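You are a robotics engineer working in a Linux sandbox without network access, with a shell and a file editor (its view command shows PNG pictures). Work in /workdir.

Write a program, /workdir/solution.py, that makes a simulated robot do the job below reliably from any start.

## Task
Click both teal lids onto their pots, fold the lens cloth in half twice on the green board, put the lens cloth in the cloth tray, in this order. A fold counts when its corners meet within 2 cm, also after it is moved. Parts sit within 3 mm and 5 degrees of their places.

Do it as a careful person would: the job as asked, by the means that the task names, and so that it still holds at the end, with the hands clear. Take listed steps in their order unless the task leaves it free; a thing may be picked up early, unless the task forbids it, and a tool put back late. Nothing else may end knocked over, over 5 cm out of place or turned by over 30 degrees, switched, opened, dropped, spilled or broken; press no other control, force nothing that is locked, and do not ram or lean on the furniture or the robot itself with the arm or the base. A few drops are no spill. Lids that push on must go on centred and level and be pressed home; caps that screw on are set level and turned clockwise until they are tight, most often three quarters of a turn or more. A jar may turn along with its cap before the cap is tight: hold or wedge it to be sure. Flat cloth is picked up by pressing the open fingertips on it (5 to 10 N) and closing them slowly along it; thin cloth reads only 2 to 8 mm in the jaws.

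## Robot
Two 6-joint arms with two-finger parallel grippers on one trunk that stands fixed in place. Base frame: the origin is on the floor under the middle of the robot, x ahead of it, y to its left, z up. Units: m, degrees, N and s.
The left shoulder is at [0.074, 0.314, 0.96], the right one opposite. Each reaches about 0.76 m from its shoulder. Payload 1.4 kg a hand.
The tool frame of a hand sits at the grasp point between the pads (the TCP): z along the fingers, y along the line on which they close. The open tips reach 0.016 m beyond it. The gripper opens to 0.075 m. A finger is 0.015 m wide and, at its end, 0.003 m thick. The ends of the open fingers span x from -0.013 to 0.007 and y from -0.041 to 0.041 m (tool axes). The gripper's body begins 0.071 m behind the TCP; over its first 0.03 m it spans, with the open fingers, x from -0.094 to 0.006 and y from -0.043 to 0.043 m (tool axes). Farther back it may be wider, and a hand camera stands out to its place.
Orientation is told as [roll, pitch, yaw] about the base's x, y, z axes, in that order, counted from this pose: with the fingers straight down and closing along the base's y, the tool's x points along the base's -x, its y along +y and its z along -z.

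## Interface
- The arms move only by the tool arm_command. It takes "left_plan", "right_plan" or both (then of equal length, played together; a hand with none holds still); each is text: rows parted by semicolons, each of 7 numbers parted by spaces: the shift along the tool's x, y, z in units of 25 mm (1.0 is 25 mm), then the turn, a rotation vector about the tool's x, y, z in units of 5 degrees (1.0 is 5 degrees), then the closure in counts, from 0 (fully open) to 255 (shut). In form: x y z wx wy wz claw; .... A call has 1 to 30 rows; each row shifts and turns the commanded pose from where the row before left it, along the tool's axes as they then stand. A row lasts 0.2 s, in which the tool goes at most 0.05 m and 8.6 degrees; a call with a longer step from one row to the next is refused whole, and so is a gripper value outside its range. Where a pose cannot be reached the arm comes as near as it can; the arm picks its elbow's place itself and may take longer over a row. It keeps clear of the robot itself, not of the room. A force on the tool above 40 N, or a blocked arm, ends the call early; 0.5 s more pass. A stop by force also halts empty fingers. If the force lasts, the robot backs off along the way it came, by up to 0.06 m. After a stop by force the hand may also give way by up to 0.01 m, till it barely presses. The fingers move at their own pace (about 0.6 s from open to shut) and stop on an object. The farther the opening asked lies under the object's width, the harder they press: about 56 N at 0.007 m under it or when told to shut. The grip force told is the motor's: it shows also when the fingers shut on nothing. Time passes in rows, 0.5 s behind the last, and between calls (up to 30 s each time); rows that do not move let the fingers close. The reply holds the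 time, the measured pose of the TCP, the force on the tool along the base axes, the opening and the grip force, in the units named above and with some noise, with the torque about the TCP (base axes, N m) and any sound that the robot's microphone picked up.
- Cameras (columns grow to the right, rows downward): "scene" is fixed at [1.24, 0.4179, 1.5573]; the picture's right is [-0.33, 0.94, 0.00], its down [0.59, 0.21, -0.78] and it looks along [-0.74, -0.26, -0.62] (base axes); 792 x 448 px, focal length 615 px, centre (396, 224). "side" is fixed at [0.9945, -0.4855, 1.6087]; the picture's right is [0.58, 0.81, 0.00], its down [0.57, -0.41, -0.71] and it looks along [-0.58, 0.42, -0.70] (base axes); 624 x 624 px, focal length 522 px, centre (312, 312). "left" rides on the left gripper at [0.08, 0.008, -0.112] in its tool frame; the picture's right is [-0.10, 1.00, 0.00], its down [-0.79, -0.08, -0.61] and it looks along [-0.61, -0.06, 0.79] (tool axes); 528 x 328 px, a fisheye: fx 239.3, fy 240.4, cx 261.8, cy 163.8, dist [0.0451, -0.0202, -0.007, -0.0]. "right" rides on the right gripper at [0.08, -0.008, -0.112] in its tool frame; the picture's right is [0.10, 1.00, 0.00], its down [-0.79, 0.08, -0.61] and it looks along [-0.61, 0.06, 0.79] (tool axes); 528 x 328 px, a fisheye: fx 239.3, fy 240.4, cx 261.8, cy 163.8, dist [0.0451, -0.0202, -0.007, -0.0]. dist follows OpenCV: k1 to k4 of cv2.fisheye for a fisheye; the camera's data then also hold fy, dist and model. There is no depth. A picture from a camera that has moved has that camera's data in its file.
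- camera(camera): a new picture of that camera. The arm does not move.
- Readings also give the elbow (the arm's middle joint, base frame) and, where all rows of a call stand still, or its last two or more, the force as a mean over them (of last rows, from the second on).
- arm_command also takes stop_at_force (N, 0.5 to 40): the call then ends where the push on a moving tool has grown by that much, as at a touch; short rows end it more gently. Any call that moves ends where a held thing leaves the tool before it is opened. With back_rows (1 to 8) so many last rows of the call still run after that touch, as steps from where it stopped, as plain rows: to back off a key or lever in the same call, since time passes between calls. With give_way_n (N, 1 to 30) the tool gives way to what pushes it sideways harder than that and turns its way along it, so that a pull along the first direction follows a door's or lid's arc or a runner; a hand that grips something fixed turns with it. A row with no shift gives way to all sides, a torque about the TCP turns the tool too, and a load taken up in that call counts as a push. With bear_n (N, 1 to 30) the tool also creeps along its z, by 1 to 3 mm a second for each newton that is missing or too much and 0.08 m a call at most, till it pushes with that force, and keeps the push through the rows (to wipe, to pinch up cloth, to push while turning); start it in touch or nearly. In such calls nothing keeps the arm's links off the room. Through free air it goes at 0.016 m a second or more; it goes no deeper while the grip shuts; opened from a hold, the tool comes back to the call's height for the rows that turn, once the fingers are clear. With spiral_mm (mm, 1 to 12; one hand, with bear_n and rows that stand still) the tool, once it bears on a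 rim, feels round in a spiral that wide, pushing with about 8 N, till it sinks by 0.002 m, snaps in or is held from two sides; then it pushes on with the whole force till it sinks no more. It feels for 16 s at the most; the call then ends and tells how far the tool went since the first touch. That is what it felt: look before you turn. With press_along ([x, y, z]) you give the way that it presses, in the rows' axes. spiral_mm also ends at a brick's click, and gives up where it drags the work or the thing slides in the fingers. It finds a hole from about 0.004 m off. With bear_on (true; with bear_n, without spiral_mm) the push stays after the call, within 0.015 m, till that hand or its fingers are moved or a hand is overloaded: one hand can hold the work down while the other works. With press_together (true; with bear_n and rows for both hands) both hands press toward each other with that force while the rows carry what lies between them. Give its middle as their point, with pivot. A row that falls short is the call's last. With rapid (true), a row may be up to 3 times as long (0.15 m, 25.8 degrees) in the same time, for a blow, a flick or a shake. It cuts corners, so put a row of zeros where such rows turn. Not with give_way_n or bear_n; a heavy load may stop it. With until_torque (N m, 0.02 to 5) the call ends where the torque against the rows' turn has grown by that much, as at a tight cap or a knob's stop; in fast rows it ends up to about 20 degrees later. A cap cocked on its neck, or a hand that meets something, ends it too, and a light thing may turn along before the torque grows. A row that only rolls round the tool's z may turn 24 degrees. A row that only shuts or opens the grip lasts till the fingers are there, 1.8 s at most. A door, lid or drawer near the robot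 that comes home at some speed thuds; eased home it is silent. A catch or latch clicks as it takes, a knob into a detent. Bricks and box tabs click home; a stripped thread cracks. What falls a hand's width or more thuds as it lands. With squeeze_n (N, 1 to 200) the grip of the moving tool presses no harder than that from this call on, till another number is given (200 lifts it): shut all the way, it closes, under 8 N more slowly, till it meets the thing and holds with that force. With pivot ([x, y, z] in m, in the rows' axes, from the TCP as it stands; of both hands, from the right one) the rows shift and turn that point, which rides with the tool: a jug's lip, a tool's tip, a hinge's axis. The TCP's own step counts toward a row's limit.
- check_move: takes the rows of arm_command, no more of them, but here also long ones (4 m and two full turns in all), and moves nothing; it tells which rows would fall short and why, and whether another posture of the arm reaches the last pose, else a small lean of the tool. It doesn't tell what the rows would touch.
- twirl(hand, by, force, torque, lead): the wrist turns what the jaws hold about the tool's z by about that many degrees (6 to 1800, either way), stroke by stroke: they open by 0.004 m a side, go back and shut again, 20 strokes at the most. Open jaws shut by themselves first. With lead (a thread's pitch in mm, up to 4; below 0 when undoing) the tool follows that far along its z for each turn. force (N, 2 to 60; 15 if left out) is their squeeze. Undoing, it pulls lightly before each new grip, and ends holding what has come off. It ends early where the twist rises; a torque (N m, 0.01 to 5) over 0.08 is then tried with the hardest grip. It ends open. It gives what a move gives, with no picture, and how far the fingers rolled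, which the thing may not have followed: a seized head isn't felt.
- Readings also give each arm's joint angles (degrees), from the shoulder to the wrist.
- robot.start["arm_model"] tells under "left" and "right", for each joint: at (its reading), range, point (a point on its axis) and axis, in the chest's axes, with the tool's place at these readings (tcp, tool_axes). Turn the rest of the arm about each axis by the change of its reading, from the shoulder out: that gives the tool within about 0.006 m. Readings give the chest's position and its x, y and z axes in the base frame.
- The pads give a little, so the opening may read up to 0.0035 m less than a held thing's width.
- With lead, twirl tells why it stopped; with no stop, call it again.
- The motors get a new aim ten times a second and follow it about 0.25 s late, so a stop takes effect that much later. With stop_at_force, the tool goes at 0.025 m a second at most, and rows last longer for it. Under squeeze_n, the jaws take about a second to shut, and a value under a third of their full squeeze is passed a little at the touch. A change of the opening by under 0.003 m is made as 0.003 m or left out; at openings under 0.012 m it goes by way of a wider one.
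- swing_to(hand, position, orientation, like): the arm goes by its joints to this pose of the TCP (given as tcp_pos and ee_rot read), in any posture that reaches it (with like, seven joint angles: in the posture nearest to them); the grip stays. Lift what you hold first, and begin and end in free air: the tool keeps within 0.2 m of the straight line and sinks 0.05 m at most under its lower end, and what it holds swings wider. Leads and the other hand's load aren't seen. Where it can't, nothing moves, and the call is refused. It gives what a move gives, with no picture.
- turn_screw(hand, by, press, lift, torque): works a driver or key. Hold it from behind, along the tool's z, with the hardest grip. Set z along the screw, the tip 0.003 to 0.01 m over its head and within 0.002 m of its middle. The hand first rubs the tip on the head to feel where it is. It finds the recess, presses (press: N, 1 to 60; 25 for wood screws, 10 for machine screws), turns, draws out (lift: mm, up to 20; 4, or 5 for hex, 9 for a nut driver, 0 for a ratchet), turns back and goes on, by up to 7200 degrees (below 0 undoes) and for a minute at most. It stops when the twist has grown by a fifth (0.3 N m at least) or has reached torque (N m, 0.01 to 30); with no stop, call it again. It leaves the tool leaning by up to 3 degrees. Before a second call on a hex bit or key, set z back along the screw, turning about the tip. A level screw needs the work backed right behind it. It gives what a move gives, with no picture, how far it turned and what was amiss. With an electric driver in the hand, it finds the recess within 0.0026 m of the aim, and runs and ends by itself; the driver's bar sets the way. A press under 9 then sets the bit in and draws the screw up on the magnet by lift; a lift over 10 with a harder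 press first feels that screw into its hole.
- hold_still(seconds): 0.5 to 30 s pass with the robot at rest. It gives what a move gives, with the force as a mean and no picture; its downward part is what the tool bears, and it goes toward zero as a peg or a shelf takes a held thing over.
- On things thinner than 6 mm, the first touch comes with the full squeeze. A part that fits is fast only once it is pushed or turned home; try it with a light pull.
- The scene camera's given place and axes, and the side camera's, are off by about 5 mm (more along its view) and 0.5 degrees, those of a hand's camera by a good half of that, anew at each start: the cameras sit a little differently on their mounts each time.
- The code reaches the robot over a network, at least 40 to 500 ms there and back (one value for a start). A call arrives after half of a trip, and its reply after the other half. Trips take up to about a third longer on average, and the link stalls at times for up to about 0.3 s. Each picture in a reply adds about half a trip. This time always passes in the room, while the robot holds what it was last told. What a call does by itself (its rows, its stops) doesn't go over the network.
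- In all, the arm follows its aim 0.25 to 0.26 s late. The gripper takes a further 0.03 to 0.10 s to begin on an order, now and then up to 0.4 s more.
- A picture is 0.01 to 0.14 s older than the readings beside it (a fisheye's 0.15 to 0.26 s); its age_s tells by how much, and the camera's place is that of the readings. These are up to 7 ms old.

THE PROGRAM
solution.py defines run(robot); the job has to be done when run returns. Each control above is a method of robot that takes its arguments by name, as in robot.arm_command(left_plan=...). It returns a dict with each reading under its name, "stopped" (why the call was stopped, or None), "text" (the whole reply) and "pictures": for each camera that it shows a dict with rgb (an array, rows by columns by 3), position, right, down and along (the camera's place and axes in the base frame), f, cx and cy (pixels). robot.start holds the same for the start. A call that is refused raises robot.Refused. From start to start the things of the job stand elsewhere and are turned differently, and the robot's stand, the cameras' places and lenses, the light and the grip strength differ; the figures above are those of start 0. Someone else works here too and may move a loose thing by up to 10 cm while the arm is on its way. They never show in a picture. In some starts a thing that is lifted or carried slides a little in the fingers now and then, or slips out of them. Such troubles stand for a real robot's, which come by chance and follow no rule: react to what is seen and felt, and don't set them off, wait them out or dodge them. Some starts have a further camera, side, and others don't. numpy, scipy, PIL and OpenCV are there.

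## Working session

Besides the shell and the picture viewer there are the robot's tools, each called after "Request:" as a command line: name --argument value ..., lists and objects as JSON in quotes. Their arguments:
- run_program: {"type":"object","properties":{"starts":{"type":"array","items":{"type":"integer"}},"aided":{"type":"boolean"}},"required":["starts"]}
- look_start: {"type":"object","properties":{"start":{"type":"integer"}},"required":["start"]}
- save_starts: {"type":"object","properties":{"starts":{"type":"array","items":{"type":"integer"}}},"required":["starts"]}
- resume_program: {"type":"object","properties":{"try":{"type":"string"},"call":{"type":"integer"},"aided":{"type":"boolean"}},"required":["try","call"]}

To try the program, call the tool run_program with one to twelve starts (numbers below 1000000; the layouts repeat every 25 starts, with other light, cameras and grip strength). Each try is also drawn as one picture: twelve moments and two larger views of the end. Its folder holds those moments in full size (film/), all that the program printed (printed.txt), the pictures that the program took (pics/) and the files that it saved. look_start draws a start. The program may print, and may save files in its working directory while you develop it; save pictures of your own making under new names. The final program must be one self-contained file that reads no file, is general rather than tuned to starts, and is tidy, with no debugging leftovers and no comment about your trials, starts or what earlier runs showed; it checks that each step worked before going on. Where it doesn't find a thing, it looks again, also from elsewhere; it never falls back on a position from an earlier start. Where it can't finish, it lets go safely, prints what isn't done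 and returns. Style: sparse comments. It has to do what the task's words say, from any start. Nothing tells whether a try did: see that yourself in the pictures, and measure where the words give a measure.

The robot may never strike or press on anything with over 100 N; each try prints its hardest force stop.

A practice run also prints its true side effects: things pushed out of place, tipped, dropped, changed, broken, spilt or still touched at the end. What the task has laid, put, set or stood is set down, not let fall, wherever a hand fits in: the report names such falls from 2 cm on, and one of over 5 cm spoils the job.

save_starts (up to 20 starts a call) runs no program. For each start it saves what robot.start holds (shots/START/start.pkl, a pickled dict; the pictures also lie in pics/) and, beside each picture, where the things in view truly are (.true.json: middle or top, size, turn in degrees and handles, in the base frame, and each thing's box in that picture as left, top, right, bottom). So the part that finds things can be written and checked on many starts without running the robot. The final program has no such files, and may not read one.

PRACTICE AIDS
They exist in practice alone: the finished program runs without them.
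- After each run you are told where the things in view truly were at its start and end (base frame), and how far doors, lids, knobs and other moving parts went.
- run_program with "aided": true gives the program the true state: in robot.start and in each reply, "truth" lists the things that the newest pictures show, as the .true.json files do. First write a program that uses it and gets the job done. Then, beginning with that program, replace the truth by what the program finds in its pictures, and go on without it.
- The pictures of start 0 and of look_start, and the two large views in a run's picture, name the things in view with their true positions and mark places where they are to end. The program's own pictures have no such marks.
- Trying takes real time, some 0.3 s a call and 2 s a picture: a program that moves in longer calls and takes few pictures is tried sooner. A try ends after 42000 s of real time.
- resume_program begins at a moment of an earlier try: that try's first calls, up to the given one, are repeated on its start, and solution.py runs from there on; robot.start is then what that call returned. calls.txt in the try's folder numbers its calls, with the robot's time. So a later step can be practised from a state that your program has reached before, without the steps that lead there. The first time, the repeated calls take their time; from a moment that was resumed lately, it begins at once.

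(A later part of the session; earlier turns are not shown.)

```bash
cd /workdir/dev; cat src/d_see.py src/dbg.py src/g_s.py; cat b
```

```text
# ---------------------------------------------------------------- seeing the cloth

SIDE = 0.32
TOP = Plan((0.2, -0.76), (0.86, 0.76), 0.002)


def cloth_map(view, board):
    """Cells of TOP that a picture shows as cloth, and those that it shows as bare board or wood."""
    beyond = board.beyond(TOP.xy)
    image, seen = TOP.draw(view, view.smooth(0.6), board.height(TOP.xy) + 0.002)
    r, g, b = image.transpose(2, 0, 1)
    tint = np.dstack([r - (g + b) / 2, 0.866 * (g - b)]) / (image.max(-1) + 8)[..., None]
    hue, strength = np.degrees(np.arctan2(tint[..., 1], tint[..., 0])), norm(tint)
    glare = r > 244
    warm = seen & (hue > 20) & (hue < 66) & (strength > 0.2)

    def usual(cells, otherwise):
        return np.median(tint[cells], 0) if cells.sum() > 200 else otherwise

    def off(colour, palest, deepest):
        share = np.clip(tint @ colour / (colour @ colour), palest, deepest)
        return norm(tint - share[..., None] * colour)

    def blueness(t):
        return (1 - t[..., 0] - t[..., 1] / 1.732) / (1.01 - t[..., 0] + t[..., 1] / 1.732)

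    wood = usual(warm & (beyond > 0.01) & (strength < np.quantile(strength[warm], 0.97)) & (
        np.abs(board.local(TOP.xy)[..., 0]) < 0.3), 0.38 * toward(36))
    yellow = usual(opened(warm & (hue > bearing(wood) + 4) & (strength > norm(wood) + 0.1), 2),
                   0.58 * toward(bearing(wood) + 11))
    from_cloth, from_wood = off(yellow, 0.55, 1.4), off(wood, 0.1, 1.7)
    on_board = (hue > 20) & (hue < 72) & (strength > 0.17)
    on_wood = (from_cloth < 0.09) & np.where(glare, blueness(tint) < blueness(0.6 * yellow + 0.4 * wood), from_cloth < from_wood)
    cloth = seen & np.where(beyond < -0.005, on_board, on_wood)
    cloth &= r > 0.4 * np.quantile(r[warm], 0.8)
    green = (hue > 80) & (strength > 0.1) & (beyond < 0.005) & (g > 40)
    return cloth, seen & ~cloth & (green | (from_wood < 0.06) & (r > 60) & (strength > 0.12) & (beyond > -0.005))


class Shape:
    """The cloth's outline from above; what any picture shows as bare is left out, and what none shows is as before."""

    def __init__(self, maps, before=None):
        cloth, bare = (np.any(parts, 0) for parts in zip(*maps))
        if before is not None:
            cloth |= before.mask
        parts = blobs(opened(ndimage.binary_fill_holes(closed(opened(cloth & ~bare, 2), 2)), 2), 0.004 / TOP.cell ** 2)
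        if not parts:
            raise Trouble("the cloth could not be found")
        self.mask = parts[0]
        self.area = self.mask.sum() * TOP.cell ** 2
        self.middle = TOP.xy[self.mask].mean(0)
        points = ndimage.gaussian_filter1d(TOP.place(outline(self.mask)), 1.2, axis=0, mode="wrap")[::-1]
        run = np.r_[0, np.cumsum(norm(np.diff(points, axis=0)))]
        self.rim = np.c_[tuple(np.interp(np.arange(0, run[-1], TOP.cell), run, points[:, k]) for k in (0, 1))]

    def depth(self, xy):
        """How far within the outline these places lie."""
        contour = self.rim.astype(np.float32)
        return np.array([cv2.pointPolygonTest(contour, tuple(map(float, p)), True) for p in np.reshape(xy, (-1, 2))])

    def along(self, index, length):
        return self.rim[int(round(index + length / TOP.cell)) % len(self.rim)]

    def tips(self):
        ahead, behind = (unit(np.roll(self.rim, k, 0) - self.rim) for k in (-12, 12))
        convex = ahead[:, 0] * behind[:, 1] > ahead[:, 1] * behind[:, 0]
        sharp = np.where(convex, (ahead * behind).sum(1), -1)
        peaks = (sharp == ndimage.maximum_filter1d(sharp, 21, mode="wrap")) & (sharp > -0.7)
        return [Tip(self.rim, i) for i in np.flatnonzero(peaks)]

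    def farthest(self, way):
        """The tip that lies farthest along that bearing, or the outline's end where it is blunt."""
        end = Tip(self.rim, np.argmax(self.rim @ toward(way)))
        return max(self.tips() + [end], key=lambda tip: tip.place @ toward(way) - 0.02 * (tip is end))


def fit_line(points):
    """A point of the line through these points, and its direction from the first to the last."""
    middle = points.mean(0)
    way = np.linalg.svd(points - middle, full_matrices=False)[2][0]
    return middle, way * np.sign(way @ (points[-1] - points[0]))


def meeting(a, b):
    return a[0] + a[1] * ((b[0] - a[0]) @ across(b[1])) / (a[1] @ across(b[1]) + 1e-9)


class Tip:
    """A point of the outline, with the ways its two edges leave it and how far they run straight."""

    def __init__(self, rim, index):
        self.index = index
        sides = [rim[(index + sense * np.arange(len(rim) // 2)) % len(rim)] for sense in (1, -1)]
        lines = [fit_line(side[4:20]) for side in sides]
        self.ways = [line[1] for line in lines]
        self.angle = np.degrees(np.arccos(np.clip(self.ways[0] @ self.ways[1], -1, 1)))
        self.inward = unit(self.ways[0] + self.ways[1])
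        self.place = meeting(*lines) if norm(meeting(*lines) - rim[index]) < 0.01 else rim[index]
        self.runs = [TOP.cell * next((k for k in range(8, len(side)) if np.abs(
            (side[3:k] - side[3]) @ across(unit(side[k] - side[3]))).max() > 0.003 + k * TOP.cell / 40), len(side))
            for side in sides]


class Box(Board):
    """The rectangle that fits most of an outline, with its yaw near the given one."""

    def __init__(self, rim, yaw):
        angle = cv2.minAreaRect((rim * 1000).astype(np.float32))[2]
        super().__init__((0, 0), yaw + wrap(angle - yaw, 90))
        low, high = self.local(rim).min(0), self.local(rim).max(0)

        def misses(x):
            self.centre, self.half, self.yaw = x[:2], x[2:4], 300 * x[4]
            return self.beyond(rim)

        guess = np.r_[self.place((low + high) / 2), (high - low) / 2 - 0.003, self.yaw / 300]
        self.ragged = np.quantile(np.abs(misses(least_squares(misses, guess, loss="soft_l1", f_scale=0.001).x)), 0.9)
        self.rim = self.local(rim)

    def span(self, axis, part):
        """Size along an axis, measured that part of the way out along the other."""
        near = self.rim[np.abs(self.rim[:, 1 - axis] - part * self.half[1 - axis]) < 0.02, axis]
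        return np.median(near[near > 0]) - np.median(near[near < 0]) if (near > 0).any() and (near < 0).any() else 0.0

import json as _json, pickle as _pickle, os as _os
LIMIT=520
class Spy:
    """Development only: logs calls, keeps the truth and the pictures."""
    def __init__(s,robot):
        s.r=robot; s.start=robot.start; s.Refused=robot.Refused; s.n=0; s.f=open('log.jsonl','w'); s.g=open('notes.txt','w'); s.truth={}; s.keep(robot.start); s.t=robot.start.get('time',0); s.p=open('pics.pkl','wb')
    def keep(s,r):
        new={}
        for t in r.get('truth') or []:
            if 'centre' in t: new.setdefault(t['name'],[]).append(t)
        s.truth.update(new)
    def say(s,*a): print(f'[{s.n}] t{round(s.t)}',*a,file=s.g,flush=True)
    def __getattr__(s,name):
        def f(**k):
            r=getattr(s.r,name)(**k); s.n+=1; s.keep(r); s.t=r.get('time',s.t)
            d={a:b for a,b in r.items() if a not in('pictures','text','truth')}; d['n']=s.n; d['call']=name
            d['args']={a:(b if not a.endswith('_plan') else b.count(';')+1) for a,b in k.items()}
            d['truth']=[t for n in('lens cloth','teal lid','lens pad holder','green board','cloth tray') for t in s.truth.get(n,[])]
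            s.f.write(_json.dumps(d,default=lambda o:np.asarray(o).tolist())+'\n'); s.f.flush()
            return r
        return f
    def lids(s): return [(mm(l['centre']),l['tilt']) for l in s.truth.get('teal lid',[])]
_look=Arms.look
def _keeping(arms,name):
    v=_look(arms,name); spy=arms.robot; d=dict(v.__dict__); d['rgb']=cv2.imencode('.jpg',v.rgb[...,::-1],[cv2.IMWRITE_JPEG_QUALITY,97,cv2.IMWRITE_JPEG_SAMPLING_FACTOR,cv2.IMWRITE_JPEG_SAMPLING_FACTOR_444])[1]
    _pickle.dump((spy.n,name,d),spy.p); spy.p.flush(); return v
Arms.look=_keeping
def mm(v): return np.round(np.asarray(v)*1000).astype(int).tolist()
def cloth_truth(spy): return (spy.truth.get('lens cloth') or [None])[0]
def say_hand(arms,h,t=''):
    r=arms.reply; arms.robot.say(t,h,'tip',mm(arms.tip(h)),'F',r.get(h+'_mean force',r[h+'_force']),'w',r[h+'_width'],r['stopped'] or '')
def log(cl,*a): cl.arms.robot.say('  ',*a)
def tipinfo(cl,tip,hand=None):
    c=cloth_truth(cl.arms.robot); s=f'tip{mm(cl.board.local(tip.place))} a{round(tip.angle)} runs{mm(tip.runs)}'
    if c: d=norm(true_corners(cl)[:,:2]-cl.board.local(tip.place)); s+=f' c{d.argmin()}:{mm(d.min())}'
    return s+(f' dist{mm(norm(tip.place-cl.arms.tip(hand)[:2]))}' if hand else '')
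def boxinfo(cl,b): return f'box{mm(2*b.half)} at{mm(cl.board.local(b.centre))} yaw{b.yaw-cl.board.yaw:.0f} rag{mm(b.ragged)} wx{mm([b.span(0,k) for k in(.6,-.6)])} wy{mm([b.span(1,k) for k in(.6,-.6)])}'
def true_corners(cl):
    spy=cl.arms.robot; P=np.array(cloth_truth(spy)['own_corners']); t=(spy.truth.get('green board') or [None])[0]; B=Board(t['centre'][:2],cl.board.yaw) if t else cl.board
    return np.c_[B.local(P),P[:,2]-BOARD_Z]
def note(cl,t,*more,cams=('scene',)):
    a=cl.arms; spy=a.robot
    if t in('hung','hang','laid','primed','SLIP','straddle','scoop'):
        for c in cams: a.look(c)
    c=cloth_truth(spy); x=''
    if c:
        P=true_corners(cl); k=np.argsort(P[:,1]); x=f"{mm(P[:,:2])}"
        if t in('half','primed','straddle'): x=f'pairs {mm(P[k[2]]-P[k[3]])} {mm(P[k[0]]-P[k[1]])} span {mm(P[k[2:],1].mean()-P[k[:2],1].mean())}'
        if t in('quarter','tray','hang','laid','scoop'): Q=P[getattr(cl,'order',[0,1,2,3])]; x=f'GAP {mm(norm(P[:,None]-P[None]).max())} rel {mm((Q-Q.mean(0))[:,:3 if t=="hang" else 2])}'.replace(' ','').replace('GAP','GAP ').replace('rel',' rel')
        x+=f" open {c['lies_open']} top {mm(c['top_z']-BOARD_Z)}"
    spy.say(t,*more,x,*[f'{h[0]}:w{a.width(h)}' for h in cl.held])
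def closeups(cl,b):
    a=cl.arms; K=at(b.place(b.half*(1,-1)),BOARD_Z)
    try: a.swing({'left':(*overhead(a,'left',K,.18),.075)}); a.look('left'); log(cl,'closeup')
    except Trouble: pass
def save_cal(arms,board,key):
    _os.makedirs('/workdir/dev/cal',exist_ok=True)
    _pickle.dump(({h:(m.errors,m.mount) for h,m in arms.models.items()},arms.fixed_poses,board.centre,board.yaw),open(f'/workdir/dev/cal/{key}.pkl','wb'))
def run_key(): return _os.path.basename(_os.getcwd()).split('start')[1].split('_')[0]
def load_cal(robot):
    sh=_pickle.load(open(f'/workdir/shots/{run_key()}/start.pkl','rb'))
    keep=robot.start; robot.start=sh; arms=Arms(robot); robot.start=keep
    if 'left_tcp_pos' not in keep: keep=robot.hold_still(seconds=0.5)
    arms.reply=keep; arms.asked={h:arms.reading(h) for h in HANDS}; arms.opening={h:(0.0 if keep[h+'_finger_force']>3 else min(FULL_WIDTH,arms.width(h))) for h in HANDS}
    m,arms.fixed_poses,c,y=_pickle.load(open(f'/workdir/dev/cal/{run_key()}.pkl','rb'))
    for h in HANDS: arms.models[h].errors,arms.models[h].mount=m[h]
    return arms,Board(c,y)
def begin(robot):
    spy=Spy(robot)
    if _os.path.exists(f'/workdir/dev/cal/{run_key()}.pkl'):
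        arms,board=load_cal(spy)
        if spy.start.get('time',1)==0: arms.park(*HANDS)
    else:
        arms=Arms(spy); board=rough_board(arms.look('scene')); arms.park(*HANDS); board,ok=calibrate(arms,board); spy.say('calibrated',ok); save_cal(arms,board,run_key())
    _pickle.dump((board.centre,board.yaw),open('board.pkl','wb'))
    return arms,board

def corners(cl,t,cams=('scene',)):
    for c in cams: cl.arms.look(c)
    P=true_corners(cl); cl.arms.robot.say(t,'GAP',mm(norm(P[:,None]-P[None]).max()),str(mm(P)).replace(' ',''),*[f'{h[0]}:w{cl.arms.width(h)} tip{mm(np.r_[cl.board.local(cl.toe(h)),cl.toe(h)[2]-BOARD_Z])}' for h in cl.held])
def scoop3(cl,h,edge,out,yaw,inner=.05,gap=.008,force=5,stack=.006,n=5,pics=True):
    a=cl.arms; O=at(toward(out),0); w=min(inner+gap,.075); z=np.zeros(3); I=at(edge,BOARD_Z)-inner*O; mid=I+O*w/2
    R=rot_exp(np.cross(UP,O)*stack/w)@aim(yaw,least_tilt(h,mid,yaw,5))
    a.swing({h:(*touching(mid+.08*UP,R),w)}); a.go(h,touching(mid+.025*UP,R),rest=1); a.settle({h:touching(mid+.02*UP,R)},.001,2); a.go(h,touching(mid+.004*UP,R),step=.006); a.press({h:-force*UP},pace=2)
    inn=lambda:a.tip(h)@O-a.width(h)/2; i0=inn(); pics and a.look(h); lag=.003; tr=[mm(a.tip(h)-mid)]
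    for o in list(np.linspace(w,.013,n+1)[1:])+[0]:
        sh=a.asked[h][1].T@O*(-(a.opening[h]-o)/2-lag)
        st=a.send({h:[(sh,z,a.opening[h]),(z,z,o)]},squeeze_n=200); lag=.8*np.clip(inn()-i0,-.005,.005); tr.append((mm(inn()-i0),mm(a.tip(h)[2]-BOARD_Z),a.width(h))); pics and a.look(h)
    a.grip({h:0}); a.relax(h); tr.append((a.width(h),a.reply[h+'_finger_force'])); cl.held[h]=0.; log(cl,'scoop',str(tr).replace(' ',''))
def slay(cl,h='right',inner=.05,dx=0,y0=-.12,over=.015,**k):
    a=cl.arms; s=1 if h=='left' else -1; B=cl.board
    b=Box(cl.see(h).rim,B.yaw); note(cl,'half',boxinfo(cl,b))
    scoop3(cl,h,b.place((dx,s*b.half[1])),b.yaw+90*s,b.yaw,inner,**k)
    L=SIDE-inner; x=max(-.04,.42-B.centre[0]); P=lambda p,yaw=B.yaw:leaning(h,p,yaw,10)
    here=cl.toe(h); inw=at(toward(b.yaw-90*s),0)
    a.go(h,P(here+.04*UP,b.yaw),step=.012,rest=1); corners(cl,'lift',('scene',h))
    a.go(h,P(here+.1*UP+.03*inw,b.yaw),P(here+.2*UP+.12*inw,b.yaw),P(here+(L+.02)*UP+.2*inw,b.yaw),P(cl.spot(x,y0,L+.02)),step=.03,rest=4); corners(cl,'hang')
    top=L-SIDE/2
    a.go(h,P(cl.spot(x,y0,L)),P(cl.spot(x,y0-s*(SIDE/2+over),top-over)),step=.02,rest=2); corners(cl,'half down')
    a.go(h,*[P(cl.spot(x,y0-s*SIDE/2+s*top*np.sin(t),.015+(top-.015)*np.cos(t))) for t in np.radians([15,40,65,90])],step=.02,rest=2); corners(cl,'laid')
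    a.grip({h:.012},3); corners(cl,'open'); del cl.held[h]; here=cl.toe(h)
    a.go(h,P(here+.03*UP-.01*inw),(*P(here+.08*UP-.02*inw),.04),step=.015); a.park(h); corners(cl,'done'); b=Box(cl.see(h).rim,B.yaw); note(cl,'quarter',boxinfo(cl,b))
def rolled(h,p,yaw,roll,tilt=None):
    """fingers lean toward the left of yaw by roll"""
    Q=lambda t:with_tip_at(p,rot_exp(np.radians(roll)*at(toward(yaw),0))@aim(yaw,t))
    return max((Q(t) for t in np.arange(5,60,2.5)),key=lambda q:min(leeway(h,*q),4))
def flip(cl,h='right',s=-1,inner=.05,dx=0,roll=50,**k):
    a=cl.arms; B=cl.board
    b=Box(cl.see(h).rim,B.yaw); note(cl,'half',boxinfo(cl,b))
    scoop3(cl,h,b.place((dx,s*b.half[1])),b.yaw+90*s,b.yaw,inner,pics=False,**k)
    r=b.half[1]-inner; pt=lambda t,r=r,z=0:at(b.place((dx,s*r*np.cos(np.radians(t)))),BOARD_Z+z+r*np.sin(np.radians(t)))
    a.go(h,*[rolled(h,pt(t),b.yaw,0) for t in(15,35)],step=.015,rest=1); corners(cl,'lift',('scene',h))
    a.go(h,*[rolled(h,pt(t),b.yaw,s*roll*(t-35)/135) for t in(60,90)],step=.02,rest=1); corners(cl,'top')
    a.go(h,*[rolled(h,pt(t),b.yaw,s*roll*(t-35)/135) for t in(115,140)],step=.02,rest=1); corners(cl,'over')
    a.go(h,rolled(h,pt(170,r+.004),b.yaw,s*roll),step=.02,rest=1); corners(cl,'laid')
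    a.grip({h:.012},3); corners(cl,'open'); del cl.held[h]
    a.go(h,rolled(h,pt(180,r+.06,.012),b.yaw,s*roll),step=.01); corners(cl,'comb')
    a.go(h,(*rolled(h,pt(180,r+.08,.08),b.yaw,s*roll/2),.04),step=.02); a.park(h); corners(cl,'done'); b=Box(cl.see(h).rim,B.yaw); note(cl,'quarter',boxinfo(cl,b))
< truncated lines 246-282 >
...h,p,B.yaw,-s*roll); c=R[:,1]*np.sign(R[2,1]); return P+c*o/2,R,o
    a.swing({h:low(.04,.09,w)}); a.go(h,low(.04,.02,w),rest=1); a.settle({h:low(.04,.015,w)},.001,2); a.go(h,low(.04,.003,w),step=.006); a.press({h:-2*UP}); z=(a.pose(h)[0]-low(.04,0,w)[0])[2]; pics and a.look(h); a.relax(h)
    a.go(h,low(.04,z+.001,w),low(.001,z+.001,w),step=.008,rest=1); a.settle({h:low(.001,z+.001,w)},.001,2); pics and a.look(h); e=mm(a.pose(h)[0]-low(.001,z+.001,w)[0])
    a.go(h,low(.001,z+.014,w),low(-.004,z+.017,.02),low(-.006,z+.018,.012),step=.005,rest=1); pics and a.look(h)
    a.go(h,low(-.006,z+.018,0),step=.005,rest=3); a.grip({h:0},squeeze_n=200); cl.held[h]=0.; pics and a.look(h); log(cl,'faces z',mm(z),e,a.width(h))
def flip2(cl,h='right',s=-1,dx=0,roll=45,back=45):
    a=cl.arms; B=cl.board
    b=Box(cl.see(h).rim,B.yaw); note(cl,'half',boxinfo(cl,b)); E=B.local(b.place((dx,s*b.half[1]))); log(cl,'overhang',mm(s*E[1]-B.half[1]))
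    faces(cl,h,s,E[0],roll); dx,r=b.local(cl.toe(h)); r=abs(b.local(a.tip(h))[1]); dx=b.local(a.tip(h))[0]
    pt=lambda t,r=r,z=0:at(b.place((dx,s*r*np.cos(np.radians(t)))),BOARD_Z+z+r*np.sin(np.radians(t)))
    P=lambda t,**k:rolled(h,pt(t,**k),b.yaw,-s*np.interp(t,[0,45,135,180],[roll,roll,-back,-back]))
    for name,ts in(('lift',(15,35)),('top',(60,90)),('over',(115,140)),('laid',(160,175))):
        a.go(h,*[P(t) for t in ts],step=.02,rest=1); corners(cl,name)
    a.grip({h:.012},3); corners(cl,'open'); del cl.held[h]
    a.go(h,P(180,r=r+.03,z=.02),step=.01); corners(cl,'out')
    a.go(h,(*P(180,r=r+.04,z=.08),.04),step=.02); a.park(h); corners(cl,'done'); b=Box(cl.see(h).rim,B.yaw); note(cl,'quarter',boxinfo(cl,b))
def reheld(cl):
    cl.held={h:bearing(cl.arms.aimed(h)[1][:,1])-90-(cl.board.yaw-s*90) for h,s in(('left',1),('right',-1))}; log(cl,'held',{h:round(wrap(v)) for h,v in cl.held.items()})
def fwd(cl,inset=.035,w=.04):
    a=cl.arms; sh=cl.see(); C=[sh.farthest(cl.board.yaw+s*45).place for s in(1,-1)]; mid=(C[0]+C[1])/2; line=bearing(C[0]-C[1]); out=at(toward(line-90),0); span=cl.span()
    F=at(mid,BOARD_Z)-out*SIDE/2; r=SIDE/2-inset
    def taut(pts): return {h:[(p+s*at(toward(line),0)*(span+.01)/2,line+90+90*s) for p in pts] for h,s in(('left',1),('right',-1))}
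    here=(a.tip('left')+a.tip('right'))/2; t0=np.degrees(np.arccos(np.clip((here-F)@out/r,-1,1)))
    arc=lambda t:F+r*np.cos(np.radians(t))*out+(r*np.sin(np.radians(t))*.9)*UP
    cl.carry(taut([arc(t) for t in(140,115,90)]),step=.025,rest=1); corners(cl,'top')
    cl.carry(taut([arc(t) for t in(65,40,20)]),step=.025,rest=1); corners(cl,'over')
    cl.carry(taut([F+r*out+.01*UP]),step=.02,rest=1); corners(cl,'laid',('scene','left','right'))
    a.grip({h:w for h in HANDS},6); corners(cl,'open',('scene','left','right'))
    cl.let_go(*HANDS,width=w); corners(cl,'done'); b=Box(cl.see('right').rim,cl.board.yaw); note(cl,'half',boxinfo(cl,b))
def pairs(cl):
    cl.arms.look('scene'); P=true_corners(cl); k=np.argsort(P[:,1]); return mm(norm(P[k[2]]-P[k[3]])),mm(norm(P[k[0]]-P[k[1]]))
def lays(cl,profiles,n=4,aside=-.038,stretch=.008):
    a=cl.arms; span=cl.span()+stretch; yaw=cl.board.yaw+90; end=np.clip(.385-cl.board.centre[0],-.135,-.02)
    def taut(path): return {h:[(cl.spot(end+x,aside,z)+s*at(toward(yaw),0)*span/2,yaw+90+90*s) for x,z in path] for h,s in(('left',1),('right',-1))}
    cl.carry(taut([(.12,.1),(.12,.18)]),rest=2); corners(cl,'hang')
    for name,(path,step) in profiles.items():
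        out=[]
        for i in range(n):
            cl.carry(taut([(path[0][0],.18),path[0]]),rest=2); cl.carry(taut(path[1:]),step=step,rest=1); out.append(pairs(cl))
            cl.carry(taut([(.05,.09),(.12,.18)]))
        log(cl,name,out)
PROF=dict(old=([(.22,.17),(0,.01)],.03),shallow=([(.26,.145),(.13,.105),(0,.01)],.03),fast=([(.26,.145),(.13,.105),(0,.01)],.048),vee=([(.26,.145),(.2,.12),(.1,.115),(0,.01)],.03),
  low=([(.26,.145),(.18,.115),(.06,.05),(0,.01)],.03))
def shake(cl,d,n=3,hold=1):
    a=cl.arms; z=np.zeros(3); rows={}
    for h in cl.held:
        v=a.asked[h][1].T@np.asarray(d,float); seq=[.5]+[-1,1]*n+[-.5]
        rows[h]=[(v*k/hold,z,0.) for k in seq for _ in range(hold)]+[(z,z,0.)]*3
    return a.send(rows,rapid=True)
def shakes(cl):
    a=cl.arms; span=cl.span()+.008; yaw=cl.board.yaw+90
    def taut(path): return {h:[(cl.spot(x,-.038,z)+s*at(toward(yaw),0)*span/2,yaw+90+90*s) for x,z in path] for h,s in(('left',1),('right',-1))}
    cl.carry(taut([(.04,.1),(.04,.24)]),rest=2); corners(cl,'hang')
    for d,hold in(((.05,0,0),1),((.1,0,0),2),((0,0,.08),1),((.1,0,0),1),((0,0,.14),1),((.14,0,0),1)):
        st=shake(cl,d,3,hold); corners(cl,f'{d} {hold} {st}')
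def relay(cl,over=.016,crease=.40):
    span=cl.span()+.008; yaw=cl.board.yaw+90; end=np.clip(crease-cl.board.centre[0],-.135,-.02); aside=-(.18+over-.158)
    def taut(path): return {h:[(cl.spot(end+x,aside,z)+s*at(toward(yaw),0)*span/2,yaw+90+90*s) for x,z in path] for h,s in(('left',1),('right',-1))}
    cl.carry(taut([(.12,.1),(.12,.18),(.24,.17),(.24,.145)]),rest=2); cl.carry(taut([(.12,.105),(0,.01)]),rest=1); log(cl,'pairs',pairs(cl))
    cl.let_go(*HANDS, back=-0.04 * toward(cl.board.yaw), width=0.018)
UPS=[(.85,.25,45),(.62,.52,35),(.35,.82,20),(0,.98,0)]
FL=dict(arc=[(-.42,.9,-25),(-.77,.64,-45),(-.94,.34,-45),(-1,.13,-45)],
 chord=[(-.35,.9,-8),(-.58,.55,-15),(-.84,.27,-30),(-1,.13,-45)],
 chord0=[(-.35,.9,0),(-.58,.55,0),(-.84,.27,-10),(-1,.13,-35)],
 deep=[(-.3,.88,-5),(-.45,.55,-10),(-.75,.25,-25),(-1,.13,-45)],
 roll=[(-.15,.7,-35),(-.4,.4,-50),(-.7,.22,-50),(-1,.13,-50)])
def flip3(cl,names,h='right',s=-1,dx=0,step=.02,release=True):
    a=cl.arms; B=cl.board
    b=Box(cl.see(h).rim,B.yaw); note(cl,'half',boxinfo(cl,b)); E=B.local(b.place((dx,s*b.half[1]))); log(cl,'overhang',mm(s*E[1]-B.half[1]))
    faces(cl,h,s,E[0],45,pics=False); dx,r=b.local(a.tip(h)); r=abs(r); log(cl,'r',mm(r))
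    P=lambda u,z,roll:rolled(h,at(b.place((dx,s*r*u)),BOARD_Z+r*z),b.yaw,-s*roll)
    a.go(h,*[P(*q) for q in UPS],step=step,rest=1)
    for n in names:
        q=FL[n]; a.go(h,*[P(*k) for k in q[:2]],step=step,rest=1); corners(cl,n); a.go(h,*[P(*k) for k in q[2:]],step=step,rest=1); corners(cl,n)
        if n!=names[-1]: a.go(h,*[P(*k) for k in FL['arc'][::-1]+UPS[:0:-1]+UPS[2:]],step=.03,rest=1)
    if release:
        a.grip({h:.012},3); corners(cl,'open'); del cl.held[h]; p,R=a.aimed(h)
        a.go(h,(p-.03*R[:,2],R),step=.01); a.go(h,(p-.04*R[:,2]+.06*UP,R,.04),step=.02); a.park(h); corners(cl,'done'); b=Box(cl.see(h).rim,B.yaw); note(cl,'quarter',boxinfo(cl,b))
def flip4(cl,variants,h='right',s=-1,dx=0,step=.02,release=True):
    a=cl.arms; B=cl.board
    b=Box(cl.see(h).rim,B.yaw); note(cl,'half',boxinfo(cl,b)); E=B.local(b.place((dx,s*b.half[1]))); log(cl,'overhang',mm(s*E[1]-B.half[1]))
    faces(cl,h,s,E[0],45,pics=False); dx,r=b.local(a.tip(h)); r=abs(r); log(cl,'r',mm(r),mm(dx))
    def P(u,z,roll,tw=0):
        p=at(b.place((dx,s*r*u)),BOARD_Z+r*z); Q=lambda t:with_tip_at(p,rot_exp(np.radians(-s*roll)*at(toward(b.yaw),0))@aim(b.yaw,t)@rot_z(tw))
        return max((Q(t) for t in np.arange(0,60,2.5)),key=lambda q:min(leeway(h,*q),4))
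    for i,(n,tw) in enumerate(variants):
        q=FL[n]; a.go(h,*[P(*k) for k in UPS],*[P(*k,tw) for k in q[:2]],step=step,rest=1); corners(cl,f'{n}{tw}'); a.go(h,P(*q[2],tw),P(*q[3],tw/2),step=step,rest=1); corners(cl,n); log(cl,'tilt',round(np.degrees(np.arcsin(a.aimed(h)[1][0,2]))))
        if i<len(variants)-1: a.go(h,*[P(*k) for k in FL['chord'][::-1]+UPS[::-1]+[(1,.12,45)]],step=.03,rest=1)
    if release:
        a.grip({h:.012},3); corners(cl,'open'); del cl.held[h]; p,R=a.aimed(h)
        a.go(h,(p-.03*R[:,2],R),step=.01); a.go(h,(p-.03*R[:,2]+.06*UP,R,.04),step=.02); a.park(h); corners(cl,'done'); b=Box(cl.see(h).rim,B.yaw); note(cl,'quarter',boxinfo(cl,b))
def push(cl,h='right',s=1,w=.06,over=.011,yaw=90,force=2,n=3,dx=0):
    a=cl.arms; B=cl.board
    b=Box(cl.see(h).rim,B.yaw); note(cl,'quarter',boxinfo(cl,b)); corners(cl,'before',())
    way=at(toward(B.yaw+90*s),0); E=at(b.place((dx,-s*b.half[1])),BOARD_Z); D=B.half[1]+over-s*B.local(b.place((0,s*b.half[1])))[1]
    R=aim(B.yaw+yaw,least_tilt(h,E,B.yaw+yaw,0)); P=lambda d,z:touching(E+way*(d-.008)+z*UP,R)
    a.swing({h:(*P(-.015,.08),w)}); a.go(h,P(-.015,.02),rest=1); a.settle({h:P(-.015,.015)},.001,2); a.go(h,P(-.015,.003),step=.006); a.press({h:-force*UP}); a.look(h)
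    last=-.015; z=np.zeros(3)
    for d in np.linspace(0,D,n+1):
        v=a.asked[h][1].T@way*(d-last); k=int(np.ceil((d-last)/.006)); last=d
        st=a.send({h:[(v/k,z,w)]*k+[(z,z,w)]}); corners(cl,f'push {mm(d)} {st} tip{mm(np.r_[B.local(a.tip(h)),a.tip(h)[2]-BOARD_Z])}',('scene',h))
    a.relax(h); p,R=a.aimed(h); a.go(h,(p-.015*way+.003*UP,R),(p-.02*way+.08*UP,R),step=.015); a.park(h); corners(cl,'pushed'); b=Box(cl.see(h).rim,B.yaw); note(cl,'quarter',boxinfo(cl,b))
def xfer(cl,h,side,inner=.028,along=0,end=(-.13,.05),run=.22,yaw=None,roll=30,pics=True,**k):
    """side: outward bearing of the gripped edge relative to the board"""
    a=cl.arms; B=cl.board
    b=Box(cl.see(h).rim,B.yaw); note(cl,'quarter',boxinfo(cl,b)); out=b.yaw+side; d=toward(side)
    E=b.place(d*b.half+across(d)*along); yaw=b.yaw+(yaw if yaw is not None else side+90)
    scoop3(cl,h,E,out,yaw,inner,pics=pics,**k); corners(cl,'scooped',('scene',h))
    here=cl.toe(h); O=at(toward(out),0); sg=np.sign(np.sin(np.radians(out-yaw))); L=.158-inner/2
    P=lambda p,r=0:rolled(h,p,yaw,-sg*r)
    a.go(h,P(here+.03*UP),P(here+.07*UP-.01*O),step=.015,rest=1); corners(cl,'lift')
    a.go(h,P(here+.12*UP-.04*O),P(here+.19*UP-.08*O),step=.025,rest=3); corners(cl,'hang')
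    end=cl.spot(*end,.012); start=end-run*O+(L+.01)*UP
    a.go(h,P(at(start,BOARD_Z+.19)),P(start),step=.03,rest=2)
    a.go(h,*[P(start+(end-start)*t,roll*t) for t in(.25,.5)],step=.025,rest=1); corners(cl,'half')
    a.go(h,*[P(start+(end-start)*t,roll*t) for t in(.75,1)],step=.025,rest=1); corners(cl,'laid')
    a.grip({h:.014},3); corners(cl,'open',()); del cl.held[h]; p,R=a.aimed(h)
    a.go(h,(p-.03*R[:,2],R),step=.01); a.go(h,(p-.03*R[:,2]+.06*UP,R,.04),step=.02); a.park(h); corners(cl,'done'); b=Box(cl.see(h).rim,B.yaw); note(cl,'quarter',boxinfo(cl,b))
def spade(cl,h,side,along=0,roll=45,w=.035,force=3,path=((.008,0),(.016,0),(.024,0)),yaw=None,box=None,close=True):
    a=cl.arms; B=cl.board
    b=box or Box(cl.see(h).rim,B.yaw); note(cl,'quarter',boxinfo(cl,b)); out=b.yaw+side; d=toward(side)
    E=at(b.place(d*b.half+across(d)*along),BOARD_Z); yaw=b.yaw+(yaw if yaw is not None else side-90); O=at(toward(out),0); sg=np.sign(np.sin(np.radians(out-yaw)))
    def low(inn,z,o=w):
        P,R=rolled(h,E-O*inn+z*UP,yaw,-sg*roll); c=R[:,1]*np.sign(R[2,1]); return P+c*o/2,R,o
    a.swing({h:low(-.02,.09)}); a.go(h,low(-.02,.02),rest=1); a.settle({h:low(-.02,.015)},.001,2); a.go(h,low(-.02,.003),step=.006); a.press({h:-force*UP}); a.look(h)
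    R=a.aimed(h)[1]; log(cl,'tilt',np.round(np.degrees(np.arcsin(R[2,0]))),'z',mm((a.pose(h)[0]-low(-.02,0)[0])))
    last=vec(-.02,0); z=np.zeros(3); tr=[]
    for q in ((0,0),)+tuple(path):
        q=vec(*q); v=a.asked[h][1].T@(-O*(q-last)[0]+UP*(q-last)[1]); k=int(np.ceil(norm(v)/.004)); last=q
        st=a.send({h:[(v/k,z,w)]*k+[(z,z,w)]}); e=a.pose(h)[0]-low(0,0)[0]; tr.append(mm([-e@O,e[2]])); a.look(h)
    corners(cl,'in '+str(tr))
    if close:
        c=R[:,1]*np.sign(R[2,1]); v=a.asked[h][1].T@(-c*w/2); n=5
        a.send({h:[(v/n,z,o) for o in np.linspace(w,0,n+1)[1:]]+[(z,z,0.)]*2},squeeze_n=200); a.grip({h:0}); a.relax(h); cl.held[h]=0.; corners(cl,'closed',(h,))
        p,R=a.aimed(h); a.go(h,(p+.03*UP,R),step=.01,rest=1); corners(cl,'lift',('scene',h))
    return b
def sweep(cl,h,along=0,roll=18,w=.07,force=5,gap=.004,n=4,pics=True,extra=0):
    a=cl.arms; B=cl.board
    b=Box(cl.see(h).rim,B.yaw); note(cl,'quarter',boxinfo(cl,b))
    E=at(b.place((along,b.half[1]+gap)),BOARD_Z); yaw=b.yaw
    def low(z):
        P,R=rolled(h,E+z*UP,yaw,-roll); c=R[:,1]*np.sign(R[2,1]); R=rolled(h,E+c*w/2,yaw,-roll)[1]; R=R@rot_y(-extra); c=R[:,1]*np.sign(R[2,1]); return touching(E+z*UP+c*w/2,R)+(w,)
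    a.swing({h:low(.09)}); a.go(h,low(.025),rest=1); a.settle({h:low(.02)},.001,2); a.go(h,low(.003),step=.006); a.press({h:-force*UP}); pics and a.look(h)
    R=a.aimed(h)[1]; tr=[round(np.degrees(np.arcsin(R[2,0])))]; z=np.zeros(3)
    def outer(): p,R=a.pose(h); c=R[:,1]*np.sign(R[2,1]); q=cl.toe(h)-c*a.width(h)/2-E; return mm([q@at(toward(yaw+90),0),q[2],a.width(h)])
    tr.append(outer())
    for o in list(np.linspace(w,.013,n+1)[1:])+[0]:
        a.grip({h:o},3,squeeze_n=200); tr.append(outer()); pics and a.look(h)
    a.relax(h); cl.held[h]=0.; corners(cl,'closed '+str(tr).replace(' ',''),()); return b
def away(cl,h,yaw,end,run=.2,L=.125,roll=30,pics=('scene',),top=.19):
    a=cl.arms; here=cl.toe(h); O=at(toward(yaw+90),0); P=lambda p,r=0:rolled(h,p,yaw,-r)
    a.go(h,P(here+.03*UP,15),P(here+.07*UP-.01*O,10),step=.015,rest=1); corners(cl,'lift',pics)
    a.go(h,P(here+.12*UP-.02*O,10),P(here+top*UP-.02*O,10),step=.025,rest=3); corners(cl,'hang',pics)
    start=end-run*O+(L+.01)*UP
    a.go(h,P(at(start,BOARD_Z+top)),P(start),step=.03,rest=2)
    a.go(h,*[P(start+(end-start)*t,roll*t) for t in(.25,.5)],step=.025,rest=1); corners(cl,'half',pics)
    a.go(h,*[P(start+(end-start)*t,roll*t) for t in(.75,1)],step=.025,rest=1); corners(cl,'laid',pics)
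    a.grip({h:.016},3); corners(cl,'open',pics); del cl.held[h]; p,R=a.aimed(h)
    a.go(h,(p-.035*R[:,2],R),step=.01); a.go(h,(p-.035*R[:,2]+.06*UP,R,.04),step=.02); a.park(h); corners(cl,'done',()); b=Box(cl.see(h).rim,yaw); note(cl,'quarter',boxinfo(cl,b))
def totray(cl,h='left',**k):
    tray=search(cl.arms,h,LEFT_PLACES[::-1],find_tray,'tray'); b=sweep(cl,h,**k)
    away(cl,h,tray.yaw,at(tray.place((k.get('along',0),.05)),tray.floor+.012),top=.24)
def trials(cl,L):
    a=cl.arms; B=cl.board
    for h,side,yaw,along,k in L:
        b=Box(cl.see(h).rim,B.yaw); out=b.yaw+side; d=toward(side); E=b.place(d*b.half+across(d)*along); yaw=b.yaw+yaw; O=at(toward(out),0)
        k=dict(k); inner=k.pop('inner',.05); scoop3(cl,h,E,out,yaw,inner,pics=False,**k); p,R=a.aimed(h); corners(cl,f'{h} {side} {along} {k} tilt{np.degrees(np.arcsin(R[2,0])):.0f}')
        a.go(h,(p+.05*UP+.015*O,R),step=.015,rest=1); corners(cl,'   lift',('scene',h))
        a.go(h,(p+.008*UP+(inner/2)*O,R),step=.015,rest=1); a.grip({h:.016},3); del cl.held[h]; p,R=a.aimed(h)
        a.go(h,(p-.035*R[:,2],R),step=.01); a.go(h,(p-.035*R[:,2]+.06*UP,R,.04),step=.02); a.park(h); corners(cl,'   down')
def lifted(cl,h,z=.04):
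    a=cl.arms; p,R=a.aimed(h); a.go(h,(p+z*UP+.02*at(toward(cl.board.yaw+90),0),R),step=.012,rest=1); corners(cl,'   lift',('scene',h))
#!/bin/bash
cd /workdir/dev; ./build.sh a_geo.py b_robot.py c_lids.py d_see.py f_cloth.py dbg.py "$@"
```

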